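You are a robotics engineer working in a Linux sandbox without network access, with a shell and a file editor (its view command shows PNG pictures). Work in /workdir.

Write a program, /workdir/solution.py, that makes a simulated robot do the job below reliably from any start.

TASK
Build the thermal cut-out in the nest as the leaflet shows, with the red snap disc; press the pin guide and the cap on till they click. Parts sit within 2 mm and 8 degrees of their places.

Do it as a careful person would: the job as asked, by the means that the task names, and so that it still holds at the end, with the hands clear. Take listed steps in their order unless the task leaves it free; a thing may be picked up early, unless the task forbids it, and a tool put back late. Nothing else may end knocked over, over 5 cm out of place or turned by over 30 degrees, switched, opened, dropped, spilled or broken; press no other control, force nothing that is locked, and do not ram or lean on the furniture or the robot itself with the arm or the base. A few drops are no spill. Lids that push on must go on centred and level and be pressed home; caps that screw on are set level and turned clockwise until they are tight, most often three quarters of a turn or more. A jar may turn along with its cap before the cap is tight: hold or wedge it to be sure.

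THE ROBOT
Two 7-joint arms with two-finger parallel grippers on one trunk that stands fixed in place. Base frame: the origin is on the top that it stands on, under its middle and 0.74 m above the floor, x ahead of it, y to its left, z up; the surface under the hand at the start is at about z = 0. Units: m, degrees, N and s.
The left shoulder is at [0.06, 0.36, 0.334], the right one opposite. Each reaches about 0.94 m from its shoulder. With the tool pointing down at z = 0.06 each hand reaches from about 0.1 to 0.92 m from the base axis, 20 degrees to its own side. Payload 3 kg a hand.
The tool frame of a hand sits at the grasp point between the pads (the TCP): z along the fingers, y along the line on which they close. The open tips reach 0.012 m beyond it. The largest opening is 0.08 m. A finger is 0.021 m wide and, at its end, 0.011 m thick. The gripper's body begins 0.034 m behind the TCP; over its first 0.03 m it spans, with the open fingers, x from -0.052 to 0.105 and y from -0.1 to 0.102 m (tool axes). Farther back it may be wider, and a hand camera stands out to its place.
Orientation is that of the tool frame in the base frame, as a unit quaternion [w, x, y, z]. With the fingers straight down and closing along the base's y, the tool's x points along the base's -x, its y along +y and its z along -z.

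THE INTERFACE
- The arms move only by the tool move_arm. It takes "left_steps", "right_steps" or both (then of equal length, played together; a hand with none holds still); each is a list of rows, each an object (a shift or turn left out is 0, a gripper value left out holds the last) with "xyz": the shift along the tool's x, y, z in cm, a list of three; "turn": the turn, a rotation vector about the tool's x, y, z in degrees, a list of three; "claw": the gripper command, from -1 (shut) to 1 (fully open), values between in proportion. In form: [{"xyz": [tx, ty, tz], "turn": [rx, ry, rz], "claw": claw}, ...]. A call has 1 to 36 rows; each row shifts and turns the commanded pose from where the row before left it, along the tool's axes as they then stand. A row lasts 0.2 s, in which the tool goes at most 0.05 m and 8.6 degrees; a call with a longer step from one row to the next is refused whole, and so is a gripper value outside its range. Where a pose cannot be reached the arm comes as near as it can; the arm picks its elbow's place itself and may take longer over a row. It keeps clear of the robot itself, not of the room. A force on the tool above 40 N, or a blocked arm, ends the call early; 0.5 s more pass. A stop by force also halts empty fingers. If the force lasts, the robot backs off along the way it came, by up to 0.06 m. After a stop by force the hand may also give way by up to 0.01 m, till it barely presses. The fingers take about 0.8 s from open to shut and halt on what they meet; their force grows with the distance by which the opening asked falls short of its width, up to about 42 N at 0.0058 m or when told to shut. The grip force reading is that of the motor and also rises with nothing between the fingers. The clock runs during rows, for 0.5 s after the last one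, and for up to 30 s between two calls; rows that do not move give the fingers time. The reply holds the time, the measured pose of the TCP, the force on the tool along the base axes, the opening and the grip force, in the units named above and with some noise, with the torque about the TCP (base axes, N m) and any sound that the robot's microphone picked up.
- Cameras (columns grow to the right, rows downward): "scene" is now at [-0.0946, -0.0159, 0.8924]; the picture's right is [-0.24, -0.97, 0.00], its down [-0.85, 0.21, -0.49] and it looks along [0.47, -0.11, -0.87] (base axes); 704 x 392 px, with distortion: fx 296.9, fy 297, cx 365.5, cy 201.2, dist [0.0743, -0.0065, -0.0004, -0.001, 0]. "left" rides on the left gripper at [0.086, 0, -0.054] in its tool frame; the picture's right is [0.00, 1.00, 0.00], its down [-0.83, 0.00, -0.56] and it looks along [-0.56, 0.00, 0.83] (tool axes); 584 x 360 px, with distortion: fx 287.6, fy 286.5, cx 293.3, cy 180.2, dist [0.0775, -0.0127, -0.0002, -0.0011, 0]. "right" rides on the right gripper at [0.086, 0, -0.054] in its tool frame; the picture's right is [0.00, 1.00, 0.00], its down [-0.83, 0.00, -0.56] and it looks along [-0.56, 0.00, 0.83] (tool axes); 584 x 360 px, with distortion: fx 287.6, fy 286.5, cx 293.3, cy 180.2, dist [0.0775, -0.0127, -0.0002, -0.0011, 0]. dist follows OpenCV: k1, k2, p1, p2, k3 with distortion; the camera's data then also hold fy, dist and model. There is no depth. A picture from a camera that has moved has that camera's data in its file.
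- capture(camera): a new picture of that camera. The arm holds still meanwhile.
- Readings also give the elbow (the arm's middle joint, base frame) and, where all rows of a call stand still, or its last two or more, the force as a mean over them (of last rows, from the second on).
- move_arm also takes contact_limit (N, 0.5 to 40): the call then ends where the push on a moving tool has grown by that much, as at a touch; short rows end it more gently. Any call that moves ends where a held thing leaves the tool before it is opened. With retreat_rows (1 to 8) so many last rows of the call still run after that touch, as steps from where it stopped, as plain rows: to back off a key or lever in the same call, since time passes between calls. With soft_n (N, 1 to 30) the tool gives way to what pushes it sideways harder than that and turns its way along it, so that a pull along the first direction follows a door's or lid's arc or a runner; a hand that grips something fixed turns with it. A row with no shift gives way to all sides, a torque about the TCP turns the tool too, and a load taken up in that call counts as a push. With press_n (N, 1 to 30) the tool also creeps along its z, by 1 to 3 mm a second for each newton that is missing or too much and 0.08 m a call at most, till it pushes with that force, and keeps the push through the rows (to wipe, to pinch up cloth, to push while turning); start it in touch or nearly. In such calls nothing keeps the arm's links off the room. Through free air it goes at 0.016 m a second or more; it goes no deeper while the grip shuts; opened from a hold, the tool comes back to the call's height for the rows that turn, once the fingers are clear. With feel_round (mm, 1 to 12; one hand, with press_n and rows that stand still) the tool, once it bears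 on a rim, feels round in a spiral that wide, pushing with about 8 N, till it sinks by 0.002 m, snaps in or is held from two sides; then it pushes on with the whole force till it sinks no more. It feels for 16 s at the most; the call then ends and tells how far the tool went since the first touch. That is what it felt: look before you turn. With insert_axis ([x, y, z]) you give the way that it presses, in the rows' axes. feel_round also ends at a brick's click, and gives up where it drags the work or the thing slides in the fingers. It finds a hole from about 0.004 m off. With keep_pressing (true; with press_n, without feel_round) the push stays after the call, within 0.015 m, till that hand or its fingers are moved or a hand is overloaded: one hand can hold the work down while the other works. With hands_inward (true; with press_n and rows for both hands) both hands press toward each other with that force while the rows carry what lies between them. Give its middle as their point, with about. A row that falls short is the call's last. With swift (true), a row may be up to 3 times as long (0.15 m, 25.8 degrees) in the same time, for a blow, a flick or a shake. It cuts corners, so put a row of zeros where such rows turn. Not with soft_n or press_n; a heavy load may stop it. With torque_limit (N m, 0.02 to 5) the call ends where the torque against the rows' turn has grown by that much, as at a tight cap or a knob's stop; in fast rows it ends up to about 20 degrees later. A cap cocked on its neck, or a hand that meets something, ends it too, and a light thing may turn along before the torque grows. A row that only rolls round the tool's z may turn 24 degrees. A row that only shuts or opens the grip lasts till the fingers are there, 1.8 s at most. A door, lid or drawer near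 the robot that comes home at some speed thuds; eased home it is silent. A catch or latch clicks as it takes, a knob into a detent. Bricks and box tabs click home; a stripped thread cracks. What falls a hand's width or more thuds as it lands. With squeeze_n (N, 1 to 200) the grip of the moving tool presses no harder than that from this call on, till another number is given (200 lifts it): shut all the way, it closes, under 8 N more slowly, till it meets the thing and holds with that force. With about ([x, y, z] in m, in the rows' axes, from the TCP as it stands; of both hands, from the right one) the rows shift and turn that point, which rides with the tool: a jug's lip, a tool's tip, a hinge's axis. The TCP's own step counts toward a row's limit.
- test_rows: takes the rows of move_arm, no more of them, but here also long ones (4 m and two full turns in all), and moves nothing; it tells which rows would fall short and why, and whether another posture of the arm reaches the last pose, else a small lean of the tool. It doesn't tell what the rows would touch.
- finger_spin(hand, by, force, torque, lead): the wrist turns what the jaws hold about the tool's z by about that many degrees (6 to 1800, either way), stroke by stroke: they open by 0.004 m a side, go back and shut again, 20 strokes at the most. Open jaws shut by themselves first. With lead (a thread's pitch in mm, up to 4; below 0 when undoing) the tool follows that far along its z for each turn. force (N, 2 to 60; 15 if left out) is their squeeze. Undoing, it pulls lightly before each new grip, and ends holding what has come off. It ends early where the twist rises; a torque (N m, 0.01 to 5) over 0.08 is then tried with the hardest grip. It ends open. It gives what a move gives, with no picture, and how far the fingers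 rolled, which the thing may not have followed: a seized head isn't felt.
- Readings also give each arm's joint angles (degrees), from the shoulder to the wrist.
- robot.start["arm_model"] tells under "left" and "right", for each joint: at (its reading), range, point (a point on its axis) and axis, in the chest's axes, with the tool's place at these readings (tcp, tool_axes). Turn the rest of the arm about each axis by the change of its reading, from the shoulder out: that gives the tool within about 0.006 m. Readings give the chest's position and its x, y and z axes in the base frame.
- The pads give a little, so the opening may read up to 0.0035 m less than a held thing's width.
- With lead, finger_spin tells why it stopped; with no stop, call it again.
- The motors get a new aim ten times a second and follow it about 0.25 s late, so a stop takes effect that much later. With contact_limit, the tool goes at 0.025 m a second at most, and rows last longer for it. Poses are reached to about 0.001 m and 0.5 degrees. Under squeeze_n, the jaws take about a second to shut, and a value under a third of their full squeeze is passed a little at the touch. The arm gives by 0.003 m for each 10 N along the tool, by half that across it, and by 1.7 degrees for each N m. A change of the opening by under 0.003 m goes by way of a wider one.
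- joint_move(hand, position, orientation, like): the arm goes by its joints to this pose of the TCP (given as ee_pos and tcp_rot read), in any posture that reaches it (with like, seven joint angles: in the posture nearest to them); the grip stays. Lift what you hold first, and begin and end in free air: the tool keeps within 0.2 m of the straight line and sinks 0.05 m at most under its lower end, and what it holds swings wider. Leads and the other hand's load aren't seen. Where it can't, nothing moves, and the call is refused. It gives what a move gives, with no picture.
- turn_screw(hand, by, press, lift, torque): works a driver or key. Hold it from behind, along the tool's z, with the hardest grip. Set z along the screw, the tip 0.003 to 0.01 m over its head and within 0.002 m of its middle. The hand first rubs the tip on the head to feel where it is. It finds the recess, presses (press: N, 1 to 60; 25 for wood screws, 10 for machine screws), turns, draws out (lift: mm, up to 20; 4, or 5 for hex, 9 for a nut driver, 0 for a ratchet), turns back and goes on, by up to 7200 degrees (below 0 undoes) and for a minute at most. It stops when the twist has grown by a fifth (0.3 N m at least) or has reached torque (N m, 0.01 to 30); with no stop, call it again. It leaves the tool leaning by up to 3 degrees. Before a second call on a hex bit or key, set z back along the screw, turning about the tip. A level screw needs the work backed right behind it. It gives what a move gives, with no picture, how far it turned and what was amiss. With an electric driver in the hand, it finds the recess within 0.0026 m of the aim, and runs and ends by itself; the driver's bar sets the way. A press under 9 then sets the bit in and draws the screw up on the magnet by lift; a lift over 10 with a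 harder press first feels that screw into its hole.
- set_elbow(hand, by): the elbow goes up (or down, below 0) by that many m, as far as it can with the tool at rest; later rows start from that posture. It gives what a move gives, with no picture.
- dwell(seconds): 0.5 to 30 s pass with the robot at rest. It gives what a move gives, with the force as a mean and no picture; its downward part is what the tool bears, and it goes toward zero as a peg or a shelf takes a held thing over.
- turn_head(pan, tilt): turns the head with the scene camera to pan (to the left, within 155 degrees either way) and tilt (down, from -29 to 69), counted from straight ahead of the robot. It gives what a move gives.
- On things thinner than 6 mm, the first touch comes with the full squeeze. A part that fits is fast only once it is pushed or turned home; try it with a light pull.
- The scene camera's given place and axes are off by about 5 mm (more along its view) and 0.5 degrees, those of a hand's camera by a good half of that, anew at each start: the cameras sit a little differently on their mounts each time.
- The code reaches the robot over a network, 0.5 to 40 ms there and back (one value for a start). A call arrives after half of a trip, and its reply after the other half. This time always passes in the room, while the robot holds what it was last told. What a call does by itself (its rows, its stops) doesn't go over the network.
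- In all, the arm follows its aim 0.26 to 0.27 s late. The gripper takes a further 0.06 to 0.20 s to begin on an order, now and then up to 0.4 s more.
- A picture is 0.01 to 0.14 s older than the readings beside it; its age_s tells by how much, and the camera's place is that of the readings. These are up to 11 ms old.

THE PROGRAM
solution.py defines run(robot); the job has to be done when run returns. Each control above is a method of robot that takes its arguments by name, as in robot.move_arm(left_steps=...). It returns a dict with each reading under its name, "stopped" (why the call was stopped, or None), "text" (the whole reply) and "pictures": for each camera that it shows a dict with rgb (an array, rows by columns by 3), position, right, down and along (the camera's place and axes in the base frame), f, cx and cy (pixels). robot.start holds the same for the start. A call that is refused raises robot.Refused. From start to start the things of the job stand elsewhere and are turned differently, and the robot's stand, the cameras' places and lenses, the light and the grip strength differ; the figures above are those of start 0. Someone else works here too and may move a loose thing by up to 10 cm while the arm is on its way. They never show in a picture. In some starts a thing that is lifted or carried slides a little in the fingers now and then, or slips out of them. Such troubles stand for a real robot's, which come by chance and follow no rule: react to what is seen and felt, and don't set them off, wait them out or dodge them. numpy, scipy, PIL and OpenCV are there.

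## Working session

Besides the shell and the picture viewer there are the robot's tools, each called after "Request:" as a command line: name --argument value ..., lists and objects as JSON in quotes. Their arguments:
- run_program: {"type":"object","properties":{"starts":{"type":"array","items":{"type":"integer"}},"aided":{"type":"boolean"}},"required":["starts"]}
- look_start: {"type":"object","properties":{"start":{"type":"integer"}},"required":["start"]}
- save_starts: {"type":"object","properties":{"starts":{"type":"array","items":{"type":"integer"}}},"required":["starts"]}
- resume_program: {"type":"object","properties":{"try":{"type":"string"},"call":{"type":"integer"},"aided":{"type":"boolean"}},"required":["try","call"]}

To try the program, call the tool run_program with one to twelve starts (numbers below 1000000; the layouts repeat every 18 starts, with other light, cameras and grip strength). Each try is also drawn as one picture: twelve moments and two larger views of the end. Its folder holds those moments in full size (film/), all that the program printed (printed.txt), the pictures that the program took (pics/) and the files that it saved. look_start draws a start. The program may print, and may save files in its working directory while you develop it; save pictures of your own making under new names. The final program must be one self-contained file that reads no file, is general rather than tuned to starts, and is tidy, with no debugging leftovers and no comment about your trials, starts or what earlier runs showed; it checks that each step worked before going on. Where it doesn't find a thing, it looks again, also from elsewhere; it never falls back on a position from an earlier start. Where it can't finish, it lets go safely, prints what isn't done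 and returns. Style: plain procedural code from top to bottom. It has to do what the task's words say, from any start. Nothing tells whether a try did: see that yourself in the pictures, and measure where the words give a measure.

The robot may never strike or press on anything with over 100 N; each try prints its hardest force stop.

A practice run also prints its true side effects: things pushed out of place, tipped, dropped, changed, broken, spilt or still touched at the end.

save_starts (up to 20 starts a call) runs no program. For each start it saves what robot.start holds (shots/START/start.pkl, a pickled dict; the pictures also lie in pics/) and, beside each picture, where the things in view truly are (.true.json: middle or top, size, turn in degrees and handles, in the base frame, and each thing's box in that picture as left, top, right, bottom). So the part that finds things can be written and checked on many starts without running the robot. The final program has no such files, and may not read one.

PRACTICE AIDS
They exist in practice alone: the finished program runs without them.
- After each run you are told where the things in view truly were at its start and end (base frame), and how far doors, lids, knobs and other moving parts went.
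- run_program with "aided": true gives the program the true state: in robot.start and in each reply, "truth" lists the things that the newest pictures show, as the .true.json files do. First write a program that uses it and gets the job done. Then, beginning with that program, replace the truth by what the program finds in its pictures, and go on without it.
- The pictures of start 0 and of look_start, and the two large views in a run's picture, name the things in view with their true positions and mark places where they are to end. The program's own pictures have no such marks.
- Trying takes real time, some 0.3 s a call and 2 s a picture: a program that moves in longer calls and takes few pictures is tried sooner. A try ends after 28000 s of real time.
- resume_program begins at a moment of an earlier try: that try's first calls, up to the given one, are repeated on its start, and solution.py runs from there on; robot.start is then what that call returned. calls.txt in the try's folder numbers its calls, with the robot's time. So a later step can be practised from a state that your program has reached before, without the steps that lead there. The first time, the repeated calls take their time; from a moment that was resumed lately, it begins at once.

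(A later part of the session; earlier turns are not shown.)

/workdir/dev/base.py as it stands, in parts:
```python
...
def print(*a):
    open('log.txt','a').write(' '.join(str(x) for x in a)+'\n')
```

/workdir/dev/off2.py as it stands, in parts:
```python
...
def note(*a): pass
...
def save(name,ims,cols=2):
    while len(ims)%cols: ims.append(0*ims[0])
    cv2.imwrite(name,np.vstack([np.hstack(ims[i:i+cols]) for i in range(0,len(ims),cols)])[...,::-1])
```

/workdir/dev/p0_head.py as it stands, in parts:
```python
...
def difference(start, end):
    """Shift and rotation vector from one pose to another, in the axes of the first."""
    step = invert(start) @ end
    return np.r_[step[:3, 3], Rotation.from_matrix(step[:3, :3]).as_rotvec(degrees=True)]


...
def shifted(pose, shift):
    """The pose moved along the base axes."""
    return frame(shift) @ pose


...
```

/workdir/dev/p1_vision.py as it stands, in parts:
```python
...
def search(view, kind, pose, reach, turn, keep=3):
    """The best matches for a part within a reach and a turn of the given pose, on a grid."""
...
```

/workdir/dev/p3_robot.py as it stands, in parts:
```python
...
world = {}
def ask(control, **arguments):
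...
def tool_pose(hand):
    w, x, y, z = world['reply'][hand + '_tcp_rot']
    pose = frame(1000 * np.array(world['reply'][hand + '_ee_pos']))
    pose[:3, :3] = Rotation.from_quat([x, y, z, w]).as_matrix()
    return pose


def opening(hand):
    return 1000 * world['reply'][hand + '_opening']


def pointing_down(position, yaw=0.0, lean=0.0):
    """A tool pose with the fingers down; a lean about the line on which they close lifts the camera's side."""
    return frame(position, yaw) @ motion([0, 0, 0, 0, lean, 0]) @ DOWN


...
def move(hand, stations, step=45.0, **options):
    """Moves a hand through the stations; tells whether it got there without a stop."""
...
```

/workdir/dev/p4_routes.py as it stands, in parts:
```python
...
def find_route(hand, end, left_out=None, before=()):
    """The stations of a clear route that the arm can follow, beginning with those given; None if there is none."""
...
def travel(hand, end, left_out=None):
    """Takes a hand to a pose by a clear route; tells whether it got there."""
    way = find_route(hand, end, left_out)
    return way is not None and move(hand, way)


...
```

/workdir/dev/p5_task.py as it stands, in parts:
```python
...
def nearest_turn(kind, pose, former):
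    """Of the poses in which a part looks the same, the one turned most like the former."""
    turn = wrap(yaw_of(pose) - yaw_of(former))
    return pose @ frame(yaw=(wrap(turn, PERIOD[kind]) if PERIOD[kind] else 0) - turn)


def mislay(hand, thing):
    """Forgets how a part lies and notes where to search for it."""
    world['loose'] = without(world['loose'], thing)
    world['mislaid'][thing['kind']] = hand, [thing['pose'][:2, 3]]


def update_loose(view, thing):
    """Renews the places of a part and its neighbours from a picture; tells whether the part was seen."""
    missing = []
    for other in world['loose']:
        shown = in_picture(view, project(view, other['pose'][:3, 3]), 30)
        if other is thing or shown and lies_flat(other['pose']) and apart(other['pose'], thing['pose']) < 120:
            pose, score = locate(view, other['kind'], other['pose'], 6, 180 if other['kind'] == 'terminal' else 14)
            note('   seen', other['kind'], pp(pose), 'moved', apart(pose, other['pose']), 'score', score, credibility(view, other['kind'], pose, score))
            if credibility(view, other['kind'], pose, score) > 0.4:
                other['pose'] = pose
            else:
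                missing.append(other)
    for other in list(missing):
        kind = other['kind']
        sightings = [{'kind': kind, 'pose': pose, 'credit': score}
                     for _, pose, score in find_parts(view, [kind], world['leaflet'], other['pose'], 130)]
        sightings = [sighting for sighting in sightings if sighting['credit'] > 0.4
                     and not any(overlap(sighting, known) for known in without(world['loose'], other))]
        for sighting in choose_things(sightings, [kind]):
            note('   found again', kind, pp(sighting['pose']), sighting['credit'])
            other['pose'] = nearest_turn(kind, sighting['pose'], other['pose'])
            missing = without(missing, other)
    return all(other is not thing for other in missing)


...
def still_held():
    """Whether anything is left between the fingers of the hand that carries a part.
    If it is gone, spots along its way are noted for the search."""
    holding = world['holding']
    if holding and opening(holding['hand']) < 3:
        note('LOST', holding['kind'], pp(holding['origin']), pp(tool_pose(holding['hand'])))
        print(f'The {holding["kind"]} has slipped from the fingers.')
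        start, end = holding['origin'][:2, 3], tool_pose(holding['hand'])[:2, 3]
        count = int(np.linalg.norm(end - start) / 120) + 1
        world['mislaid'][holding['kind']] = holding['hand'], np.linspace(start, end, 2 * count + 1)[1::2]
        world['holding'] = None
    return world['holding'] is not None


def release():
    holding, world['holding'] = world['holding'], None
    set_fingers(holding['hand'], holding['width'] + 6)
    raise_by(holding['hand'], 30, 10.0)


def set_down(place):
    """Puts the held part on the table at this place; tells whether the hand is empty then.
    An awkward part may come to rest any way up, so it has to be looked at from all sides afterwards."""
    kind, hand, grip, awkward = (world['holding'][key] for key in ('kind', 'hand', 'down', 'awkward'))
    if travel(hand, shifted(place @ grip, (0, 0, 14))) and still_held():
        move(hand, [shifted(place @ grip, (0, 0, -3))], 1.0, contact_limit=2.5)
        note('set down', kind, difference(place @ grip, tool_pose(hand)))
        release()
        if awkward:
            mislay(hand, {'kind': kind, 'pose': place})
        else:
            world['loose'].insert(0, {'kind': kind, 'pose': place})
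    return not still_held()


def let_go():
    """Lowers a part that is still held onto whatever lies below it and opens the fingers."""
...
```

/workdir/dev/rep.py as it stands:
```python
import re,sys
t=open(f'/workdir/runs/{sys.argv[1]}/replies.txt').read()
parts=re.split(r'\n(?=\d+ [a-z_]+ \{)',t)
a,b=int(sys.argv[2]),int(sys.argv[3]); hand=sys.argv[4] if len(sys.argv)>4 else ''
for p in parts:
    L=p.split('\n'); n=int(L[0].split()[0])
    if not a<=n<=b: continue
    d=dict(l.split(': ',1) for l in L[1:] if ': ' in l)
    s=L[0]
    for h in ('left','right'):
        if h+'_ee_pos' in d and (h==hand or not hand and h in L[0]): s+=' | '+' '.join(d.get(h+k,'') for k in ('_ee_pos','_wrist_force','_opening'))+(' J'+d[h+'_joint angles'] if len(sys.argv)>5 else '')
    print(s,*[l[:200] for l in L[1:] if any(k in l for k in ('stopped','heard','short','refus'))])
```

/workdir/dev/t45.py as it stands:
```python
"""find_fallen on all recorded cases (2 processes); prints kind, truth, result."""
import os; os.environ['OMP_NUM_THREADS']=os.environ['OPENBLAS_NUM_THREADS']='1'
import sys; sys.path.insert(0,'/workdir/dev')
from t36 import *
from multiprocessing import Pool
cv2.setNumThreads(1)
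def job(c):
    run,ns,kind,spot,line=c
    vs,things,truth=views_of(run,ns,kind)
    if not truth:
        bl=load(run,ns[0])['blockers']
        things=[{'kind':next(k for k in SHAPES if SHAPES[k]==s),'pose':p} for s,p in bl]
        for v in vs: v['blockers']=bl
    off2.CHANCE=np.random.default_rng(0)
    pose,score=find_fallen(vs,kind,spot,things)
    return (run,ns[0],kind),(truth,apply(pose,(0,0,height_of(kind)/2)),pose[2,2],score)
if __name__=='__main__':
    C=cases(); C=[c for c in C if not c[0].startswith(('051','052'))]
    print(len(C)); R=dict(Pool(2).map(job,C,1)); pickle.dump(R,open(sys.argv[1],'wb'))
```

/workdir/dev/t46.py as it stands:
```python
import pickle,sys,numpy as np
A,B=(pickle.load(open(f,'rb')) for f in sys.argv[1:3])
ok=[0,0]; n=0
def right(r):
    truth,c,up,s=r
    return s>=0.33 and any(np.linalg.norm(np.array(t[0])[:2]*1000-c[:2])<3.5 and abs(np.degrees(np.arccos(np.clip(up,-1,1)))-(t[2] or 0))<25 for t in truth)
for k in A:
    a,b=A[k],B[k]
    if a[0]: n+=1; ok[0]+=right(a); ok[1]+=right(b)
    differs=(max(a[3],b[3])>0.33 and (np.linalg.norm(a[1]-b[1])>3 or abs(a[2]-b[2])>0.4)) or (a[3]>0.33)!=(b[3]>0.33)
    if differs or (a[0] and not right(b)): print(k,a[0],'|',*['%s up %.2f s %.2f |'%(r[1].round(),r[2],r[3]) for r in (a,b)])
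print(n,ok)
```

```bash
cd /workdir && cat dev/p0_head.py; ls runs/056_start347/pics | head -60; ls runs/056_start347/film; grep -n -A6 -E "^(129|131|133) " runs/056_start347/replies.txt | cut -c1-600 | head -40
```

```text
"""Assemble the thermal cut-out in its nest.

Order: ceramic body, two terminal blocks, contact bridge, pin guide, red snap disc, sensing cap.
Lengths are in mm and angles in degrees; a pose is a 4 x 4 matrix in the robot's base frame.
"""
import itertools

import cv2
import numpy as np
from scipy.spatial.transform import Rotation


# ---------------------------------------------------------------- geometry

def frame(position=(0, 0, 0), yaw=0.0):
    """A level pose."""
    return motion([*position, 0, 0, yaw])


def motion(step):
    """The pose given by a shift and a rotation vector."""
    pose = np.eye(4)
    pose[:3, :3] = Rotation.from_rotvec(step[3:6], degrees=True).as_matrix()
    pose[:3, 3] = step[:3]
    return pose


def difference(start, end):
    """Shift and rotation vector from one pose to another, in the axes of the first."""
    step = invert(start) @ end
    return np.r_[step[:3, 3], Rotation.from_matrix(step[:3, :3]).as_rotvec(degrees=True)]


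def invert(pose):
    return np.linalg.inv(pose)


def apply(pose, points):
    return np.asarray(points, float) @ pose[:3, :3].T + pose[:3, 3]


def shifted(pose, shift):
    """The pose moved along the base axes."""
    return frame(shift) @ pose


def yaw_of(pose):
    return np.degrees(np.arctan2(-pose[0, 1], pose[1, 1]))


def heading_of(pose):
    """The yaw of a pose that may be tipped, taken from the more level of its x and y axes."""
    return yaw_of(pose) if abs(pose[2, 1]) <= abs(pose[2, 0]) else yaw_of(pose @ frame(yaw=90)) - 90


def wrap(angle, period=360.0):
    return (angle + period / 2) % period - period / 2


def apart(pose, other):
    """Distance between two poses across the table."""
    return np.linalg.norm(pose[:2, 3] - other[:2, 3])


# ---------------------------------------------------------------- shapes of the parts

def box(x0, x1, y0, y1, z0, z1, solid=True):
    return solid, 'box', (min(x0, x1), max(x0, x1), min(y0, y1), max(y0, y1), z0, z1)


def cylinder(x, y, radius, z0, z1, solid=True):
    return solid, 'cylinder', (x, y, radius, z0, z1)


def half_body(s):
    return [box(-22.9, 22.9, s * 13.1, s * 19.9, 6, 18), box(-6.8, 6.8, s * 5.9, s * 12.6, 6, 15.7),
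            box(17.1, 22.9, s * 4.7, s * 13.1, 6, 18), box(-17.1, -22.9, s * 4.7, s * 13.1, 6, 18),
            cylinder(s * 18.5, s * 16.1, 1.9, 18, 20.5)]


SHAPES = {
    'nest': [box(-55, 55, -40, 40, 0, 21), box(-34.8, 34.8, -20.8, 20.8, 16, 21, False)],
    'body': [box(-33.9, 33.9, -19.9, 19.9, 0, 6)] + half_body(1) + half_body(-1),
    'terminal': [box(2.1, 11.9, -5.9, 5.9, 0, 12), box(-5, 2.1, -4, 4, 0, 8),
                 box(-11.8, -5, -5.9, 5.9, 0, 6), cylinder(7, 0, 3.4, 12, 14)],
    'bridge': [box(-15.9, 15.9, -4.9, 4.9, 0, 2.9), cylinder(0, 0, 3.9, 2.9, 12.8)],
    'guide': [box(-22.9, 22.9, -19.9, 19.9, 0, 8), cylinder(0, 0, 18.3, 8, 12.5),
              cylinder(0, 0, 15.5, 8, 12.5, False), cylinder(0, 0, 4.9, 0, 8, False),
              cylinder(18.5, 16.2, 2.6, 0, 8, False), cylinder(-18.5, -16.2, 2.6, 0, 8, False)],
    'disc': [cylinder(0, 0, 15, 0, 8), cylinder(0, 0, 10.4, 7, 8, False)],
    'cap': [cylinder(0, 0, 20.6, 0, 10.9), cylinder(0, 0, 19.2, 0, 12.1)],
}
SHAPES['spare disc'] = SHAPES['disc']

# The turn after which a part looks the same again; 0 for a round one.
PERIOD = {'nest': 180, 'body': 180, 'terminal': 360, 'bridge': 180, 'guide': 180,
          'disc': 0, 'cap': 0, 'spare disc': 0}


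def inside(shape, points):
    x, y, z = points[..., 0], points[..., 1], points[..., 2]
    result = np.zeros(x.shape, bool)
    for solid, form, d in shape:
        hit = (z > d[-2]) & (z < d[-1])
        if form == 'box':
            hit &= (x > d[0]) & (x < d[1]) & (y > d[2]) & (y < d[3])
        else:
            hit &= (x - d[0]) ** 2 + (y - d[1]) ** 2 < d[2] ** 2
        result = result | hit if solid else result & ~hit
    return result


def creases(shape):
    """Points about 1 mm apart on the sharp edges of a shape, with the edges' directions."""
    axes, rows = np.eye(3), []
    for _, form, d in shape:
        if form == 'cylinder':
            angle = np.linspace(0, 2 * np.pi, 2 * int(3.2 * d[2]), endpoint=False)
            out = np.c_[np.cos(angle), np.sin(angle), 0 * angle]
            for z in d[3:]:
                rows.append(np.c_[out * d[2] + [d[0], d[1], z], np.cross(axes[2], out), out, 0 * out + axes[2]])
            continue
        limits = np.reshape(d, (3, 2))
        for a, b, c in ((0, 1, 2), (1, 2, 0), (2, 0, 1)):
            count = int(limits[a, 1] - limits[a, 0] - 1)
            for i, j in ((0, 0), (0, 1), (1, 0), (1, 1)):
                points = np.zeros((max(count, 0), 3))
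                points[:, a] = limits[a].mean() + np.arange(len(points)) - (count - 1) / 2
                points[:, b], points[:, c] = limits[b, i], limits[c, j]
                rows.append(np.c_[points, np.tile(axes[[a, b, c]].ravel(), (len(points), 1))])
    rows = np.vstack(rows)
    filled = sum(inside(shape, rows[:, :3] + i * rows[:, 6:9] + j * rows[:, 9:]).astype(int)
                 for i in (-0.15, 0.15) for j in (-0.15, 0.15))
    return rows[filled % 2 == 1, :6]


EDGES = {kind: creases(shape) for kind, shape in SHAPES.items()}


def height_of(kind):
    return EDGES[kind][:, 2].max()

000_left.json
000_left.png
000_right.json
000_right.png
000_scene.json
000_scene.png
009_left.json
009_left.png
013_left.json
013_left.png
021_right.json
021_right.png
026_right.json
026_right.png
035_left.json
035_left.png
039_left.json
039_left.png
044_left.json
044_left.png
048_left.json
048_left.png
059_right.json
059_right.png
063_right.json
063_right.png
068_right.json
068_right.png
072_right.json
072_right.png
082_left.json
082_left.png
087_left.json
087_left.png
095_right.json
095_right.png
099_right.json
099_right.png
108_right.json
108_right.png
113_right.json
113_right.png
121_right.json
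121_right.png
129_right.json
129_right.png
134_right.json
134_right.png
164_right.json
164_right.png
169_right.json
169_right.png
173_right.json
173_right.png
177_right.json
177_right.png
185_right.json
185_right.png
190_right.json
190_right.png
00_0s.png
01_35s.png
02_64s.png
03_96s.png
04_143s.png
05_180s.png
06_212s.png
07_284s.png
08_351s.png
09_433s.png
10_507s.png
11_614s.png
1774:129 move_arm {'right_steps': 3, 'squeeze_n': 200}
1775-time_s: 193.0
1776-left_ee_pos: [0.362, 0.4191, 0.3611]
1777-left_tcp_rot: [-0.003, -0.003, 1.0, 0.003]
1778-left_wrist_force: [-0.6, -0.3, 0.1]
1779-left_mean force: [0.13, 0.07, -0.13]
1780-left_ft_torque: [0.0, -0.03, -0.04]
--
1800:131 move_arm {'right_steps': 4}
1801-time_s: 194.7
1802-left_ee_pos: [0.362, 0.4192, 0.3611]
1803-left_tcp_rot: [-0.003, -0.003, 1.0, 0.003]
1804-left_wrist_force: [0.4, 0.7, 0.7]
1805-left_ft_torque: [0.0, -0.01, 0.03]
1806-left_opening: 0.0001
--
1826:133 move_arm {'right_steps': 4}
1827-time_s: 196.2
1828-left_ee_pos: [0.3621, 0.4189, 0.3612]
1829-left_tcp_rot: [-0.003, -0.003, 1.0, 0.003]
1830-left_wrist_force: [-0.8, 0.3, 0.4]
1831-left_ft_torque: [0.01, 0.01, 0.02]
1832-left_opening: 0.0001
```

```bash
cd /workdir && python3 -c "
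from PIL import Image
ims=[Image.open('runs/056_start347/pics/%s_right.png'%n) for n in ('129','134','164','169')]
w,h=ims[0].size
m=Image.new('RGB',(2*w,2*h))
for i,im in enumerate(ims): m.paste(im,((i%2)*w,(i//2)*h))
m.save('/tmp/m347.png')
"; sed -n 1774,1880p runs/056_start347/replies.txt | grep -E "^[0-9]+ |right_(ee|wrist|open|grip|ft)|heard|stopped|slid|text" | cut -c1-300
```

```text
129 move_arm {'right_steps': 3, 'squeeze_n': 200}
right_ee_pos: [0.2888, 0.1812, 0.0137]
right_wrist_force: [0.3, -0.2, 0.0]
right_ft_torque: [0.01, 0.0, -0.03]
right_opening: 0.0671
right_grip_force: 45.4
130 test_rows {'right_steps': 3}
131 move_arm {'right_steps': 4}
right_ee_pos: [0.3404, 0.1473, 0.0302]
right_wrist_force: [0.3, 0.0, -0.8]
right_ft_torque: [-0.01, -0.02, 0.02]
right_opening: 0.03
right_grip_force: 2.2
stopped in row 4 (right hand): the force on the tool passed its limit at 40 N (the readings are from after the stop); the commanded pose is now the measured one
132 test_rows {'right_steps': 3}
133 move_arm {'right_steps': 4}
right_ee_pos: [0.2871, 0.1817, 0.0349]
right_wrist_force: [0.1, 0.7, 1.8]
right_ft_torque: [0.01, -0.02, -0.05]
right_opening: 0.0373
right_grip_force: 0.0
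stopped in row 4 (right hand): the force on the tool passed its limit at 40 N (the readings are from after the stop); the commanded pose is now the measured one
134 test_rows {'right_steps': 3}
135 move_arm {'right_steps': 4}
right_ee_pos: [0.3412, 0.1487, 0.0296]
right_wrist_force: [0.9, 0.3, 0.6]
right_ft_torque: [-0.01, -0.02, 0.03]
right_opening: 0.0374
right_grip_force: 0.1
136 move_arm {'right_steps': 17, 'contact_limit': 2.5}
```

View /tmp/m347.png

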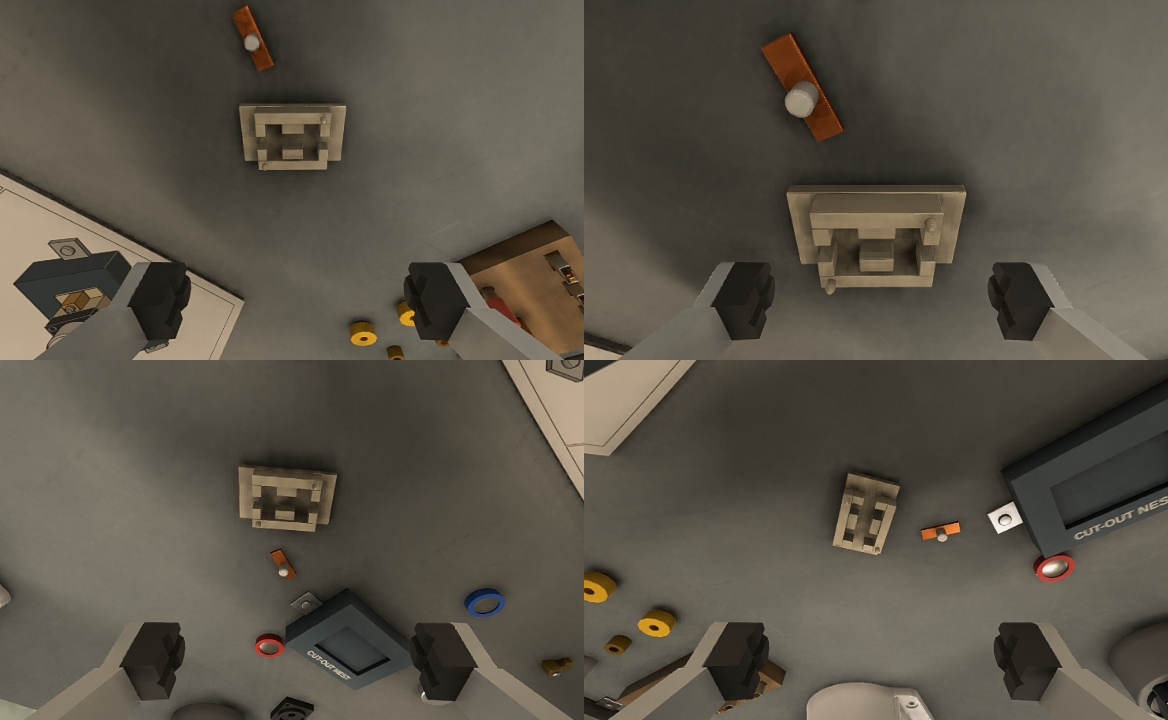

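```bash
cd /workdir && sed -n 276,286p dev/p5_task.py; cat > dev/t47.py <<'EOF'
import re,glob,sys,numpy as np
rows=[]
for d in sorted(glob.glob('runs/05[3-6]_start*')+glob.glob('runs/04[6-9]_start*')):
    try: txt=open(d+'/replies.txt').read()
    except FileNotFoundError: continue
    blocks=re.split(r'\n(?=\d+ \w+ )',txt)
    for hand in ('left','right'):
        state=None
        seq=[]
        for b in blocks:
            m=re.match(r'(\d+) (\w+) (.*)',b)
            o=re.search(hand+r'_opening: ([-\d.]+)',b); f=re.search(hand+r'_grip_force: ([-\d.]+)',b)
            if not(m and o and f): continue
            o,f=float(o.group(1))*1000,float(f.group(1))
            fingers='squeeze_n' in m.group(3) and hand in m.group(3)
            if fingers:
                state='held' if f>8 and o>3 else None
                if 3<o and 1.5<f<25: print('finger call',d,m.group(1),o,f)
            if state=='held':
                rows.append((f,o,d,m.group(1),hand))
rows.sort()
print(len(rows))
for r in [r for r in rows if r[1]>3][:40]: print(r)
EOF
python3 dev/t47.py | head -70
```

```text
            and move(hand, [shifted(tool, (0, 0, height))], 5.0, contact_limit=4)):
        return None
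    if can_check(hand, planned):
        pose, score = locate(look(hand, blockers(world['built'])), kind, thing['pose'], 3, 5)
        note('hover', kind, pp(pose), difference(thing['pose'], pose), score)
        if score < 0.35:
            return None
        thing['pose'] = pose
    settle(hand, shifted(thing['pose'] @ grip, (0, 0, height)), 0.6)
    return height

finger call runs/049_start190 147 11.0 22.8
finger call runs/049_start190 180 11.0 23.0
finger call runs/049_start190 238 7.0 23.0
finger call runs/049_start190 261 6.6 23.5
finger call runs/049_start190 292 38.9 23.3
finger call runs/049_start190 339 28.400000000000002 23.2
finger call runs/049_start190 387 39.699999999999996 23.0
finger call runs/049_start190 106 39.199999999999996 22.7
finger call runs/049_start193 142 11.1 22.0
finger call runs/049_start193 201 11.6 21.5
finger call runs/049_start193 328 45.699999999999996 21.7
finger call runs/049_start193 370 28.8 21.6
finger call runs/049_start193 405 39.699999999999996 21.7
finger call runs/049_start193 106 39.0 21.9
finger call runs/049_start193 232 11.2 22.0
finger call runs/049_start193 260 11.1 22.2
finger call runs/049_start193 297 6.8999999999999995 21.7
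finger call runs/049_start194 209 10.9 23.0
finger call runs/049_start194 237 10.9 22.4
finger call runs/049_start194 286 23.3 23.1
finger call runs/049_start194 551 38.9 23.4
finger call runs/049_start194 633 40.0 23.4
finger call runs/049_start194 138 67.10000000000001 22.9
finger call runs/049_start194 162 39.300000000000004 23.5
finger call runs/049_start194 318 11.299999999999999 22.7
finger call runs/049_start194 361 7.0 22.6
finger call runs/049_start194 404 38.9 22.6
finger call runs/049_start194 449 39.0 22.4
finger call runs/049_start194 596 28.6 22.8
finger call runs/049_start197 108 45.400000000000006 21.2
finger call runs/049_start197 184 10.9 20.9
finger call runs/049_start197 257 39.0 21.0
finger call runs/049_start197 318 28.5 21.1
finger call runs/049_start197 152 11.299999999999999 21.2
finger call runs/049_start197 221 6.6 21.2
finger call runs/049_start197 356 40.099999999999994 21.6
finger call runs/053_start2 189 67.7 19.7
finger call runs/053_start2 238 66.8 20.1
finger call runs/053_start2 340 67.6 18.9
finger call runs/053_start2 427 39.199999999999996 19.7
finger call runs/053_start2 462 10.9 20.1
finger call runs/053_start2 760 38.800000000000004 19.4
finger call runs/053_start2 831 45.6 20.0
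finger call runs/053_start2 868 45.3 20.0
finger call runs/053_start2 903 45.699999999999996 20.1
finger call runs/053_start2 946 39.5 19.9
finger call runs/053_start2 1107 39.0 20.0
finger call runs/053_start2 1141 39.6 20.2
finger call runs/053_start2 124 45.6 19.6
finger call runs/053_start2 284 67.6 19.8
finger call runs/053_start2 381 67.4 19.8
finger call runs/053_start2 495 11.0 19.9
finger call runs/053_start2 526 6.8 20.2
finger call runs/053_start2 593 45.400000000000006 19.7
finger call runs/053_start2 628 45.699999999999996 20.0
finger call runs/053_start2 665 45.900000000000006 20.0
finger call runs/053_start2 727 45.6 20.3
finger call runs/053_start2 799 45.8 19.7
finger call runs/053_start2 1002 28.7 20.2
finger call runs/053_start2 1053 39.9 20.2
finger call runs/053_start2 1177 39.9 19.4
finger call runs/053_start2 1220 40.0 20.3
finger call runs/053_start2 1250 45.400000000000006 20.0
finger call runs/054_start313 176 11.0 20.6
finger call runs/054_start313 349 6.5 21.8
finger call runs/054_start313 389 38.9 20.7
finger call runs/054_start313 103 39.300000000000004 21.1
finger call runs/054_start313 138 39.5 20.7
finger call runs/054_start313 219 23.0 21.2
finger call runs/054_start313 244 10.9 21.0
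```

```bash
cd /workdir && sed -i "/finger call/d" dev/t47.py && python3 dev/t47.py | head -45
```

```text
4690
(0.0, 37.3, 'runs/056_start347', '133', 'right')
(0.0, 37.400000000000006, 'runs/056_start347', '136', 'right')
(0.0, 45.400000000000006, 'runs/053_start2', '594', 'right')
(0.1, 37.400000000000006, 'runs/056_start347', '135', 'right')
(2.2, 30.0, 'runs/056_start347', '131', 'right')
(18.8, 39.5, 'runs/053_start2', '1224', 'right')
(18.9, 39.5, 'runs/053_start2', '1223', 'right')
(18.9, 67.6, 'runs/053_start2', '340', 'left')
(19.0, 39.5, 'runs/053_start2', '1227', 'right')
(19.1, 10.9, 'runs/055_start324', '173', 'left')
(19.2, 28.7, 'runs/055_start324', '346', 'left')
(19.2, 39.5, 'runs/053_start2', '1222', 'right')
(19.3, 39.199999999999996, 'runs/053_start2', '439', 'left')
(19.4, 10.9, 'runs/053_start2', '469', 'left')
(19.4, 11.0, 'runs/053_start2', '499', 'right')
(19.4, 38.800000000000004, 'runs/053_start2', '760', 'left')
(19.4, 39.4, 'runs/055_start324', '110', 'left')
(19.4, 39.5, 'runs/053_start2', '1226', 'right')
(19.4, 39.5, 'runs/053_start2', '1228', 'right')
(19.4, 39.5, 'runs/053_start2', '1229', 'right')
(19.4, 39.9, 'runs/053_start2', '1177', 'right')
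(19.4, 45.400000000000006, 'runs/053_start2', '1252', 'right')
(19.4, 66.8, 'runs/053_start2', '242', 'left')
(19.4, 67.3, 'runs/053_start2', '343', 'left')
(19.5, 7.1000000000000005, 'runs/053_start2', '528', 'right')
(19.5, 28.7, 'runs/055_start324', '349', 'left')
(19.5, 39.199999999999996, 'runs/053_start2', '431', 'left')
(19.5, 39.199999999999996, 'runs/053_start2', '434', 'left')
(19.5, 39.199999999999996, 'runs/053_start2', '438', 'left')
(19.5, 67.3, 'runs/053_start2', '344', 'left')
(19.6, 10.9, 'runs/055_start324', '229', 'left')
(19.6, 11.0, 'runs/053_start2', '501', 'right')
(19.6, 11.5, 'runs/055_start324', '203', 'left')
(19.6, 28.7, 'runs/055_start324', '340', 'left')
(19.6, 39.199999999999996, 'runs/053_start2', '441', 'left')
(19.6, 39.300000000000004, 'runs/055_start324', '291', 'right')
(19.6, 39.300000000000004, 'runs/055_start324', '296', 'right')
(19.6, 39.300000000000004, 'runs/055_start324', '302', 'right')
(19.6, 39.4, 'runs/055_start324', '106', 'left')
(19.6, 39.4, 'runs/055_start324', '115', 'left')
```

```bash
cd /workdir && python3 dev/rep.py 053_start2 590 602 right | cut -c1-260; grep -nE "^\[(59|60)[0-9] " runs/053_start2/log.txt | cut -c1-200; awk '/^593 /,/^597 /' runs/053_start2/replies.txt | grep -E "^[0-9]+ |right_(open|grip|wrist)|heard|stopped"
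```

```text
590 move_arm {'right_steps': 6, 'contact_limit': 3} | [0.1686, 0.1262, 0.0209] [0.6, 0.1, 0.4] 0.054
591 move_arm {'right_steps': 3, 'contact_limit': 3} | [0.1686, 0.1277, 0.016] [0.6, -0.2, -0.9] 0.054
592 move_arm {'right_steps': 2} | [0.1687, 0.1261, 0.0166] [0.4, 1.0, -0.6] 0.054
593 move_arm {'right_steps': 3, 'squeeze_n': 200} | [0.1688, 0.1257, 0.0166] [0.5, -0.4, 0.4] 0.0454
594 move_arm {'right_steps': 5} | [0.1683, 0.1255, 0.061] [-1.0, 0.0, -0.4] 0.0454
595 test_rows {'right_steps': 8}
596 move_arm {'right_steps': 28} | [0.1703, 0.126, 0.1232] [0.6, 0.9, 1.1] 0.0002 stopped in row 3 (right hand): the held thing left the tool; the commanded pose is now the measured one
597 move_arm {'right_steps': 3, 'squeeze_n': 200} | [0.1692, 0.1252, 0.1228] [0.3, -0.5, 0.0] 0.0801
598 test_rows {'right_steps': 7}
599 move_arm {'right_steps': 33} | [0.1989, 0.1277, 0.1434] [0.1, -0.7, -0.1] 0.0801
600 dwell {'seconds': 0.5} | [0.1988, 0.1276, 0.1434] [-0.2, 0.7, -0.2] 0.0801
601 capture {'camera': 'right'}
602 test_rows {'right_steps': 2}
201:[592 923s 663w]    settled 1 [ 0.3   0.33  0.03 -0.03  0.06 -0.04]
202:[593 925s 664w] gripped guide opening 45.40 [-0.35 -0.74 -0.   -0.08 -0.17  0.06]
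203:[596 928s 665w]    stopped: stopped in row 3 (right hand): the held thing left the tool; the commanded pose is now the measured one
204:[596 928s 665w] LOST guide [177.88 127.42  12.5   96.12   0.  ] [170.3  126.   123.2    6.18  21.81]
593 move_arm {'right_steps': 3, 'squeeze_n': 200}
right_wrist_force: [0.5, -0.4, 0.4]
right_opening: 0.0454
right_grip_force: 19.7
594 move_arm {'right_steps': 5}
right_wrist_force: [-1.0, 0.0, -0.4]
right_opening: 0.0454
right_grip_force: 0.0
595 test_rows {'right_steps': 8}
596 move_arm {'right_steps': 28}
right_wrist_force: [0.6, 0.9, 1.1]
right_opening: 0.0002
right_grip_force: 14.2
stopped in row 3 (right hand): the held thing left the tool; the commanded pose is now the measured one
597 move_arm {'right_steps': 3, 'squeeze_n': 200}
```

```bash
cd /workdir && mkdir -p dev/bak056 && cp dev/p*.py dev/bak056/ && cat > dev/ed59.py <<'EOF'
def sub(path, old, new):
    s = open(path).read()
    assert s.count(old) == 1, (path, old, s.count(old))
    open(path, 'w').write(s.replace(old, new))

sub('dev/p3_robot.py', '''def pointing_down(''', '''def grip_is_slack(hand):
    return world['reply'][hand + '_grip_force'] < 8


def pointing_down(''')
sub('dev/p5_task.py', '''    if holding and opening(holding['hand']) < 3:
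''', '''    if holding and grip_is_slack(holding['hand']):
        ask('dwell', seconds=1.0)
    if holding and (opening(holding['hand']) < 3 or grip_is_slack(holding['hand'])):
''')
sub('dev/p5_task.py', '''    if travel(hand, shifted(place @ grip, (0, 0, 14))) and still_held():
        move(hand, [shifted(place @ grip, (0, 0, -3))], 1.0, contact_limit=2.5)
        note('set down', kind, difference(place @ grip, tool_pose(hand)))
        release()
        if awkward:
''', '''    tool = place @ grip
    if not (find_route(hand, shifted(tool, (0, 0, 14))) and travel(hand, shifted(tool, (0, 0, 40))) and still_held()):
        return not still_held()
    free = move(hand, [shifted(tool, (0, 0, 12))], 4.0, contact_limit=4)
    if free:
        move(hand, [shifted(tool, (0, 0, -3))], 1.0, contact_limit=2.5)
    note('set down', kind, free, difference(tool, tool_pose(hand)))
    if still_held():
        release()
        if awkward or not free:
''')
sub('dev/p5_task.py', '''            world['loose'].insert(0, {'kind': kind, 'pose': place})
    return not still_held()
''', '''            world['loose'].insert(0, {'kind': kind, 'pose': place})
    return True
''')
sub('dev/p5_task.py', '''            other['pose'] = nearest_turn(kind, sighting['pose'], other['pose'])
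''', '''            other.update(pose=nearest_turn(kind, sighting['pose'], other['pose']), failures=0)
''')
EOF
python3 dev/ed59.py && sed -n '/^def set_down/,/^def let_go/p' dev/p5_task.py; cat dev/b.sh; pgrep -af t45.py | wc -l
```

```text
def set_down(place):
    """Puts the held part on the table at this place; tells whether the hand is empty then.
    An awkward part may come to rest any way up, so it has to be looked at from all sides afterwards."""
    kind, hand, grip, awkward = (world['holding'][key] for key in ('kind', 'hand', 'down', 'awkward'))
    tool = place @ grip
    if not (find_route(hand, shifted(tool, (0, 0, 14))) and travel(hand, shifted(tool, (0, 0, 40))) and still_held()):
        return not still_held()
    free = move(hand, [shifted(tool, (0, 0, 12))], 4.0, contact_limit=4)
    if free:
        move(hand, [shifted(tool, (0, 0, -3))], 1.0, contact_limit=2.5)
    note('set down', kind, free, difference(tool, tool_pose(hand)))
    if still_held():
        release()
        if awkward or not free:
            mislay(hand, {'kind': kind, 'pose': place})
        else:
            world['loose'].insert(0, {'kind': kind, 'pose': place})
    return True


def let_go():
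#!/bin/bash
/workdir/dev/build.sh p0_head.py p1_vision.py p2_find.py p2b_fallen.py p3_robot.py p4_routes.py p5_task.py
3
```

```bash
cd /workdir && cat > dev/ed60.py <<'EOF'
import re
s = open('dev/p5_task.py').read()
a, b = s.index('def set_down(place):'), s.index('def let_go():')
s = s[:a] + '''def set_down(place):
    """Puts the held part on the table at this place; tells whether the hand is empty then.
    An awkward part, or one that touches down early, may come to rest any way up and is looked at anew afterwards."""
    kind, hand, grip, awkward = (world['holding'][key] for key in ('kind', 'hand', 'down', 'awkward'))
    tool = place @ grip
    if not (find_route(hand, shifted(tool, (0, 0, 14))) and travel(hand, shifted(tool, (0, 0, 40)))):
        return not still_held()
    for height, step in ((12, 4.0), (-3, 1.0)):
        if not still_held():
            return True
        move(hand, [shifted(tool, (0, 0, height))], step, contact_limit=2.5)
    note('set down', kind, difference(tool, tool_pose(hand)))
    early = tool_pose(hand)[2, 3] > tool[2, 3] + 4
    release()
    if awkward or early:
        mislay(hand, {'kind': kind, 'pose': place})
    else:
        world['loose'].insert(0, {'kind': kind, 'pose': place})
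    return True


''' + s[b:]
open('dev/p5_task.py', 'w').write(s)
EOF
python3 dev/ed60.py && grep -h "set down" runs/05[3-6]_*/log.txt | awk '{print $0}' | sed 's/.*set down//' | python3 -c "
import sys,re
v=[]
for l in sys.stdin:
    k=l.split()[0]; n=[float(x) for x in re.findall(r'-?\d+\.\d*',l)]
    v.append((round((n[0]**2+n[1]**2+n[2]**2)**.5,1),k,n[:3]))
v.sort(reverse=True); print(len(v)); print(v[:14])
"; dev/b.sh; python3 -c "import ast;ast.parse(open('solution.py').read())"; ls /tmp/f_new2.pkl
```

```text
105
[(14.3, 'body', [0.64, -0.44, -14.3]), (12.1, 'guide', [10.33, -0.26, -6.35]), (9.9, 'cap', [8.18, 0.96, -5.56]), (7.9, 'body', [-1.03, 0.36, -7.8]), (7.8, 'cap', [6.14, -0.34, -4.83]), (5.6, 'terminal', [-0.54, -0.37, -5.6]), (5.4, 'cap', [0.1, -0.86, -5.3]), (5.3, 'guide', [-0.21, 0.44, -5.3]), (5.1, 'guide', [-0.14, 0.65, -5.1]), (3.8, 'body', [-1.48, 0.57, -3.47]), (3.5, 'guide', [2.88, 0.01, -2.07]), (2.9, 'guide', [2.63, -0.21, -1.26]), (2.9, 'cap', [-1.79, -0.57, -2.17]), (2.9, 'body', [-1.34, 0.5, -2.47])]
ls: cannot access '/tmp/f_new2.pkl': No such file or directory
```

Request:
run_program --starts '[347,336,343,346]'

```text
start 347: the program ran to its end; ended at 524 s after 442 calls; force stops 0; side effects: none; picture: runs/057_start347/film.png
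truly, at the start (base frame, m): ceramic body middle [0.284, 0.243, 0.012], turned 154.0 degrees; terminal block middle [0.317, -0.059, 0.007], turned 34.0 degrees; terminal block middle [0.383, -0.166, 0.007], turned 153.0 degrees; contact bridge middle [0.267, 0.125, 0.007], turned -108.0 degrees; red snap disc middle [0.181, 0.059, 0.004], turned -180.0 degrees; pin guide middle [0.104, -0.054, 0.006], turned 17.0 degrees; sensing cap middle [0.268, -0.131, 0.006], turned -44.0 degrees; leaflet middle [0.555, 0.083, 0.133], turned -87.0 degrees; blue snap disc middle [0.37, -0.03, 0.004], turned 90.0 degrees; thumb nut middle [0.39, 0.41, 0.008], turned 90.0 degrees; brass spacer middle [0.39, 0.48, 0.006], turned -90.0 degrees; thumb nut middle [0.33, 0.41, 0.008], turned 90.0 degrees
truly, at the end (base frame, m): ceramic body middle [0.25, 0.011, 0.028], turned 90.0 degrees; terminal block middle [0.25, 0.032, 0.029], turned 90.0 degrees; red snap disc middle [0.249, 0.011, 0.046], turned 121.0 degrees; pin guide middle [0.25, 0.011, 0.04], turned 90.0 degrees; sensing cap middle [0.25, 0.011, 0.048], turned -44.0 degrees; dial thermometer middle [0.258, 0.47, 0.041], turned -90.0 degrees; thumb nut middle [0.33, 0.41, 0.008], turned 90.0 degrees; thumb nut middle [0.39, 0.41, 0.008], turned 90.0 degrees; brass spacer middle [0.33, 0.48, 0.006], turned -90.0 degrees; brass spacer middle [0.39, 0.48, 0.006], turned -90.0 degrees; ceramic stand-off middle [0.33, 0.545, 0.01], turned -90.0 degrees; ceramic stand-off middle [0.39, 0.545, 0.01], turned -90.0 degrees; finger guard middle [0.39, 0.72, 0.036], turned -90.0 degrees
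The cut-out is built.

start 336: the program ran to its end; ended at 629 s after 485 calls; force stops 0; side effects: none; picture: runs/057_start336/film.png
truly, at the start (base frame, m): ceramic body middle [0.256, 0.208, 0.012], turned 7.0 degrees; terminal block middle [0.363, -0.066, 0.007], turned -169.0 degrees; terminal block middle [0.372, -0.232, 0.007], turned -167.0 degrees; contact bridge middle [0.25, -0.159, 0.007], turned 172.0 degrees; red snap disc middle [0.185, 0.015, 0.004], turned -177.0 degrees; pin guide middle [0.377, 0.103, 0.006], turned 100.0 degrees; sensing cap middle [0.509, -0.203, 0.006], turned 32.0 degrees; leaflet middle [0.607, 0.063, 0.133], turned -91.0 degrees; blue snap disc middle [0.42, -0.08, 0.004], turned 90.0 degrees; thumb nut middle [0.44, 0.36, 0.008], turned 90.0 degrees
truly, at the end (base frame, m): ceramic body middle [0.3, -0.04, 0.028], turned -90.0 degrees; terminal block middle [0.3, -0.018, 0.029], turned 90.0 degrees; pin guide middle [0.3, -0.04, 0.04], turned 90.0 degrees; sensing cap middle [0.3, -0.04, 0.048], turned 62.0 degrees; dial thermometer middle [0.308, 0.42, 0.041], turned -90.0 degrees; cartridge heater middle [0.308, 0.358, 0.03], turned -90.0 degrees; cartridge heater middle [0.308, 0.482, 0.03], turned -90.0 degrees; thumb nut middle [0.38, 0.36, 0.008], turned 90.0 degrees; ceramic stand-off middle [0.38, 0.495, 0.01], turned -90.0 degrees; sample switch middle [0.252, 0.354, 0.022], turned -90.0 degrees; thumb nut middle [0.44, 0.36, 0.008], turned 90.0 degrees; ceramic stand-off middle [0.44, 0.495, 0.01], turned -90.0 degrees; finger guard middle [0.44, 0.67, 0.036], turned -90.0 degrees
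The cut-out is built.

start 343: the program ran to its end; ended at 481 s after 384 calls; force stops 0; side effects: none; picture: runs/057_start343/film.png
truly, at the start (base frame, m): ceramic body middle [0.163, 0.058, 0.012], turned 32.0 degrees; terminal block middle [0.19, -0.29, 0.007], turned 15.0 degrees; terminal block middle [0.354, -0.091, 0.007], turned 28.0 degrees; contact bridge middle [0.035, -0.132, 0.007], turned 171.0 degrees; red snap disc middle [0.262, 0.148, 0.004], turned -115.0 degrees; pin guide middle [0.352, 0.097, 0.006], turned 46.0 degrees; sensing cap middle [0.268, -0.107, 0.006], turned -77.0 degrees; leaflet middle [0.549, 0.001, 0.133], turned -94.0 degrees; thumb nut middle [0.39, 0.41, 0.008], turned 90.0 degrees; blue snap disc middle [0.37, -0.03, 0.004], turned 90.0 degrees; brass spacer middle [0.39, 0.48, 0.006], turned -90.0 degrees; thumb nut middle [0.33, 0.41, 0.008], turned 90.0 degrees; ceramic stand-off middle [0.39, 0.545, 0.01], turned -90.0 degrees; brass spacer middle [0.33, 0.48, 0.006], turned -90.0 degrees; cartridge heater middle [0.258, 0.408, 0.03], turned -90.0 degrees; dial thermometer middle [0.258, 0.47, 0.041], turned -90.0 degrees
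truly, at the end (base frame, m): ceramic body middle [0.251, 0.011, 0.028], turned 90.0 degrees; terminal block middle [0.251, 0.033, 0.029], turned 90.0 degrees; red snap disc middle [0.251, 0.01, 0.046], turned -120.0 degrees; pin guide middle [0.251, 0.011, 0.04], turned 90.0 degrees; sensing cap middle [0.251, 0.011, 0.048], turned -78.0 degrees; dial thermometer middle [0.258, 0.47, 0.041], turned -90.0 degrees; cartridge heater middle [0.258, 0.408, 0.03], turned -90.0 degrees; thumb nut middle [0.33, 0.41, 0.008], turned 90.0 degrees; thumb nut middle [0.39, 0.41, 0.008], turned 90.0 degrees; brass spacer middle [0.33, 0.48, 0.006], turned -90.0 degrees; brass spacer middle [0.39, 0.48, 0.006], turned -90.0 degrees; cartridge heater middle [0.258, 0.532, 0.03], turned -90.0 degrees; ceramic stand-off middle [0.33, 0.545, 0.01], turned -90.0 degrees; ceramic stand-off middle [0.39, 0.545, 0.01], turned -90.0 degrees; finger guard middle [0.39, 0.72, 0.036], turned -90.0 degrees
The cut-out is built.

start 346: the program ran to its end; ended at 533 s after 433 calls; force stops 0; side effects: none; picture: runs/057_start346/film.png
truly, at the start (base frame, m): ceramic body middle [0.182, 0.261, 0.012], turned -23.0 degrees; terminal block middle [0.231, -0.231, 0.007], turned -28.0 degrees; contact bridge middle [0.164, -0.192, 0.007], turned 74.0 degrees; red snap disc middle [0.227, -0.17, 0.004], turned -132.0 degrees; pin guide middle [0.155, -0.078, 0.006], turned 148.0 degrees; sensing cap middle [0.366, -0.122, 0.006], turned -152.0 degrees; leaflet middle [0.572, -0.008, 0.133], turned -93.0 degrees; blue snap disc middle [0.37, -0.03, 0.004], turned 90.0 degrees; thumb nut middle [0.39, 0.41, 0.008], turned 90.0 degrees
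truly, at the end (base frame, m): ceramic body middle [0.251, 0.01, 0.028], turned -90.0 degrees; terminal block middle [0.251, 0.032, 0.029], turned 90.0 degrees; terminal block middle [0.251, -0.012, 0.029], turned -90.0 degrees; red snap disc middle [0.251, 0.01, 0.046], turned -131.0 degrees; pin guide middle [0.251, 0.01, 0.04], turned -90.0 degrees; sensing cap middle [0.251, 0.01, 0.048], turned 178.0 degrees; dial thermometer middle [0.258, 0.47, 0.041], turned -90.0 degrees; thumb nut middle [0.39, 0.41, 0.008], turned 90.0 degrees; thumb nut middle [0.33, 0.41, 0.008], turned 90.0 degrees; brass spacer middle [0.39, 0.48, 0.006], turned -90.0 degrees; brass spacer middle [0.33, 0.48, 0.006], turned -90.0 degrees; ceramic stand-off middle [0.39, 0.545, 0.01], turned -90.0 degrees; ceramic stand-off middle [0.33, 0.545, 0.01], turned -90.0 degrees; finger guard middle [0.39, 0.72, 0.036], turned -90.0 degrees
The cut-out is built.
```

```bash
cd /workdir && python3 dev/sum.py 057 | cut -c1-170; ls /tmp/f_new2.pkl && python3 dev/t46.py /tmp/f_old.pkl /tmp/f_new2.pkl | tail -20; cat dev/bo.sh
```

```text
== 057_start336 [485 629s 443w] end | lowers 13 placed 7 plans 9 failed tests 0
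   [204] plan aside terminal left [ 364.61 -65.11 13.6 -169.42 0. ] to [ 380. -139.7 0. 145.58 0. ] cost 6.07
   [230] set down terminal [-0.44 1.06 0.6 0.22 -0.07 -0.34]
   [402] plan aside cap right [ 513.07 -207.24 16.98 120. 30. ] to [320. 100.3 0. 45. 0. ] cost 7.40
   [427] set down cap [-0.44 -1.96 0.58 -0.05 -0.15 0.25]
   [483] placed cap [299.82 -40.59 42. 29.51 0. ] [-0.89 -1.89 0. 0. 0. 0. ] 0.70
== 057_start343 [384 481s 324w] end | lowers 8 placed 7 plans 8 failed tests 3
   [168] plan aside terminal left [ 192.13 -289.77 15.41 -164.08 12. ] to [160. -89.87 0. 15.92 0. ] cost 6.57
   [192] set down terminal [-0.38 -0.26 -0.31 -0.06 -0.06 -0.03]
== 057_start346 [433 533s 359w] end | lowers 9 placed 7 plans 10 failed tests 5
   [95] plan aside body right [184.98 259.87 15.41 156.91 12. ] to [320. 150.1 0. -68.09 0. ] cost 8.62
   [122] set down body [-1.3 -0.2 -0.63 -0.03 0.09 -0.23]
   [201] plan aside terminal left [430.42 49.94 13.6 -8.78 0. ] to [380. 130.1 0. 126.22 0. ] cost 7.90
   [222] set down terminal [ 0.63 0.36 -0. 0.35 0.09 0.16]
== 057_start347 [442 524s 335w] end | lowers 14 placed 7 plans 7 failed tests 3
#!/bin/bash
cd /workdir/dev; ./b.sh; cat over_dev.py >> ../solution.py; python3 -m py_compile ../solution.pyls: cannot access '/tmp/f_new2.pkl': No such file or directory
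```

```bash
cd /workdir && dev/bo.sh && cat dev/over_dev.py | head -60; ps aux | grep t45 | head -3 | cut -c1-150; nproc
```

```text
_fit_part, _find_fallen = fit_part, find_fallen
OVER = ('body', 'guide', 'cap')


def true_tilt(kind):
    return [t['tilt'] for t in DEV.get('truth', []) if NAMES.get(t['name']) == kind]


def find_fallen(views, kind, spot, things):
    pose, score = _find_fallen(views, kind, spot, things)
    note('   RECOVER truth', [(t['centre'], t['yaw'], t['tilt']) for t in DEV.get('truth', []) if NAMES.get(t['name']) == kind])
    return pose, score


def fit_part(kind):
    if kind in OVER:
        if not any(t['kind'] == kind for t in world['loose']):
            world['loose'] = survey(still_to_do() + ['spare disc'])
        flip, edges = motion([0, 0, height_of(kind), 180, 0, 0]), EDGES[kind]
        hand = 'left'
        for stage in range(5):
            thing = next((t for t in world['loose'] if t['kind'] == kind), None)
            if thing:
                mislay(hand, thing)
            search_mislaid(kind)
            thing = next((t for t in world['loose'] if t['kind'] == kind), None)
            tilt = true_tilt(kind)
            note('STAGE', kind, stage, tilt)
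            if thing is None:
                continue
            if tilt and tilt[0] > 150:
                mislay(hand, thing)
                break
            thing['pose'] = thing['pose'] @ flip
            EDGES[kind] = np.c_[apply(invert(flip), edges[:, :3]), edges[:, 3:]]
            option = plan_move_aside(thing)
            if option:
                hand = option['hand']
                try_to_fit(thing, option)
            EDGES[kind] = edges
        note('TURNED OVER', kind)
    return _fit_part(kind)
2
```

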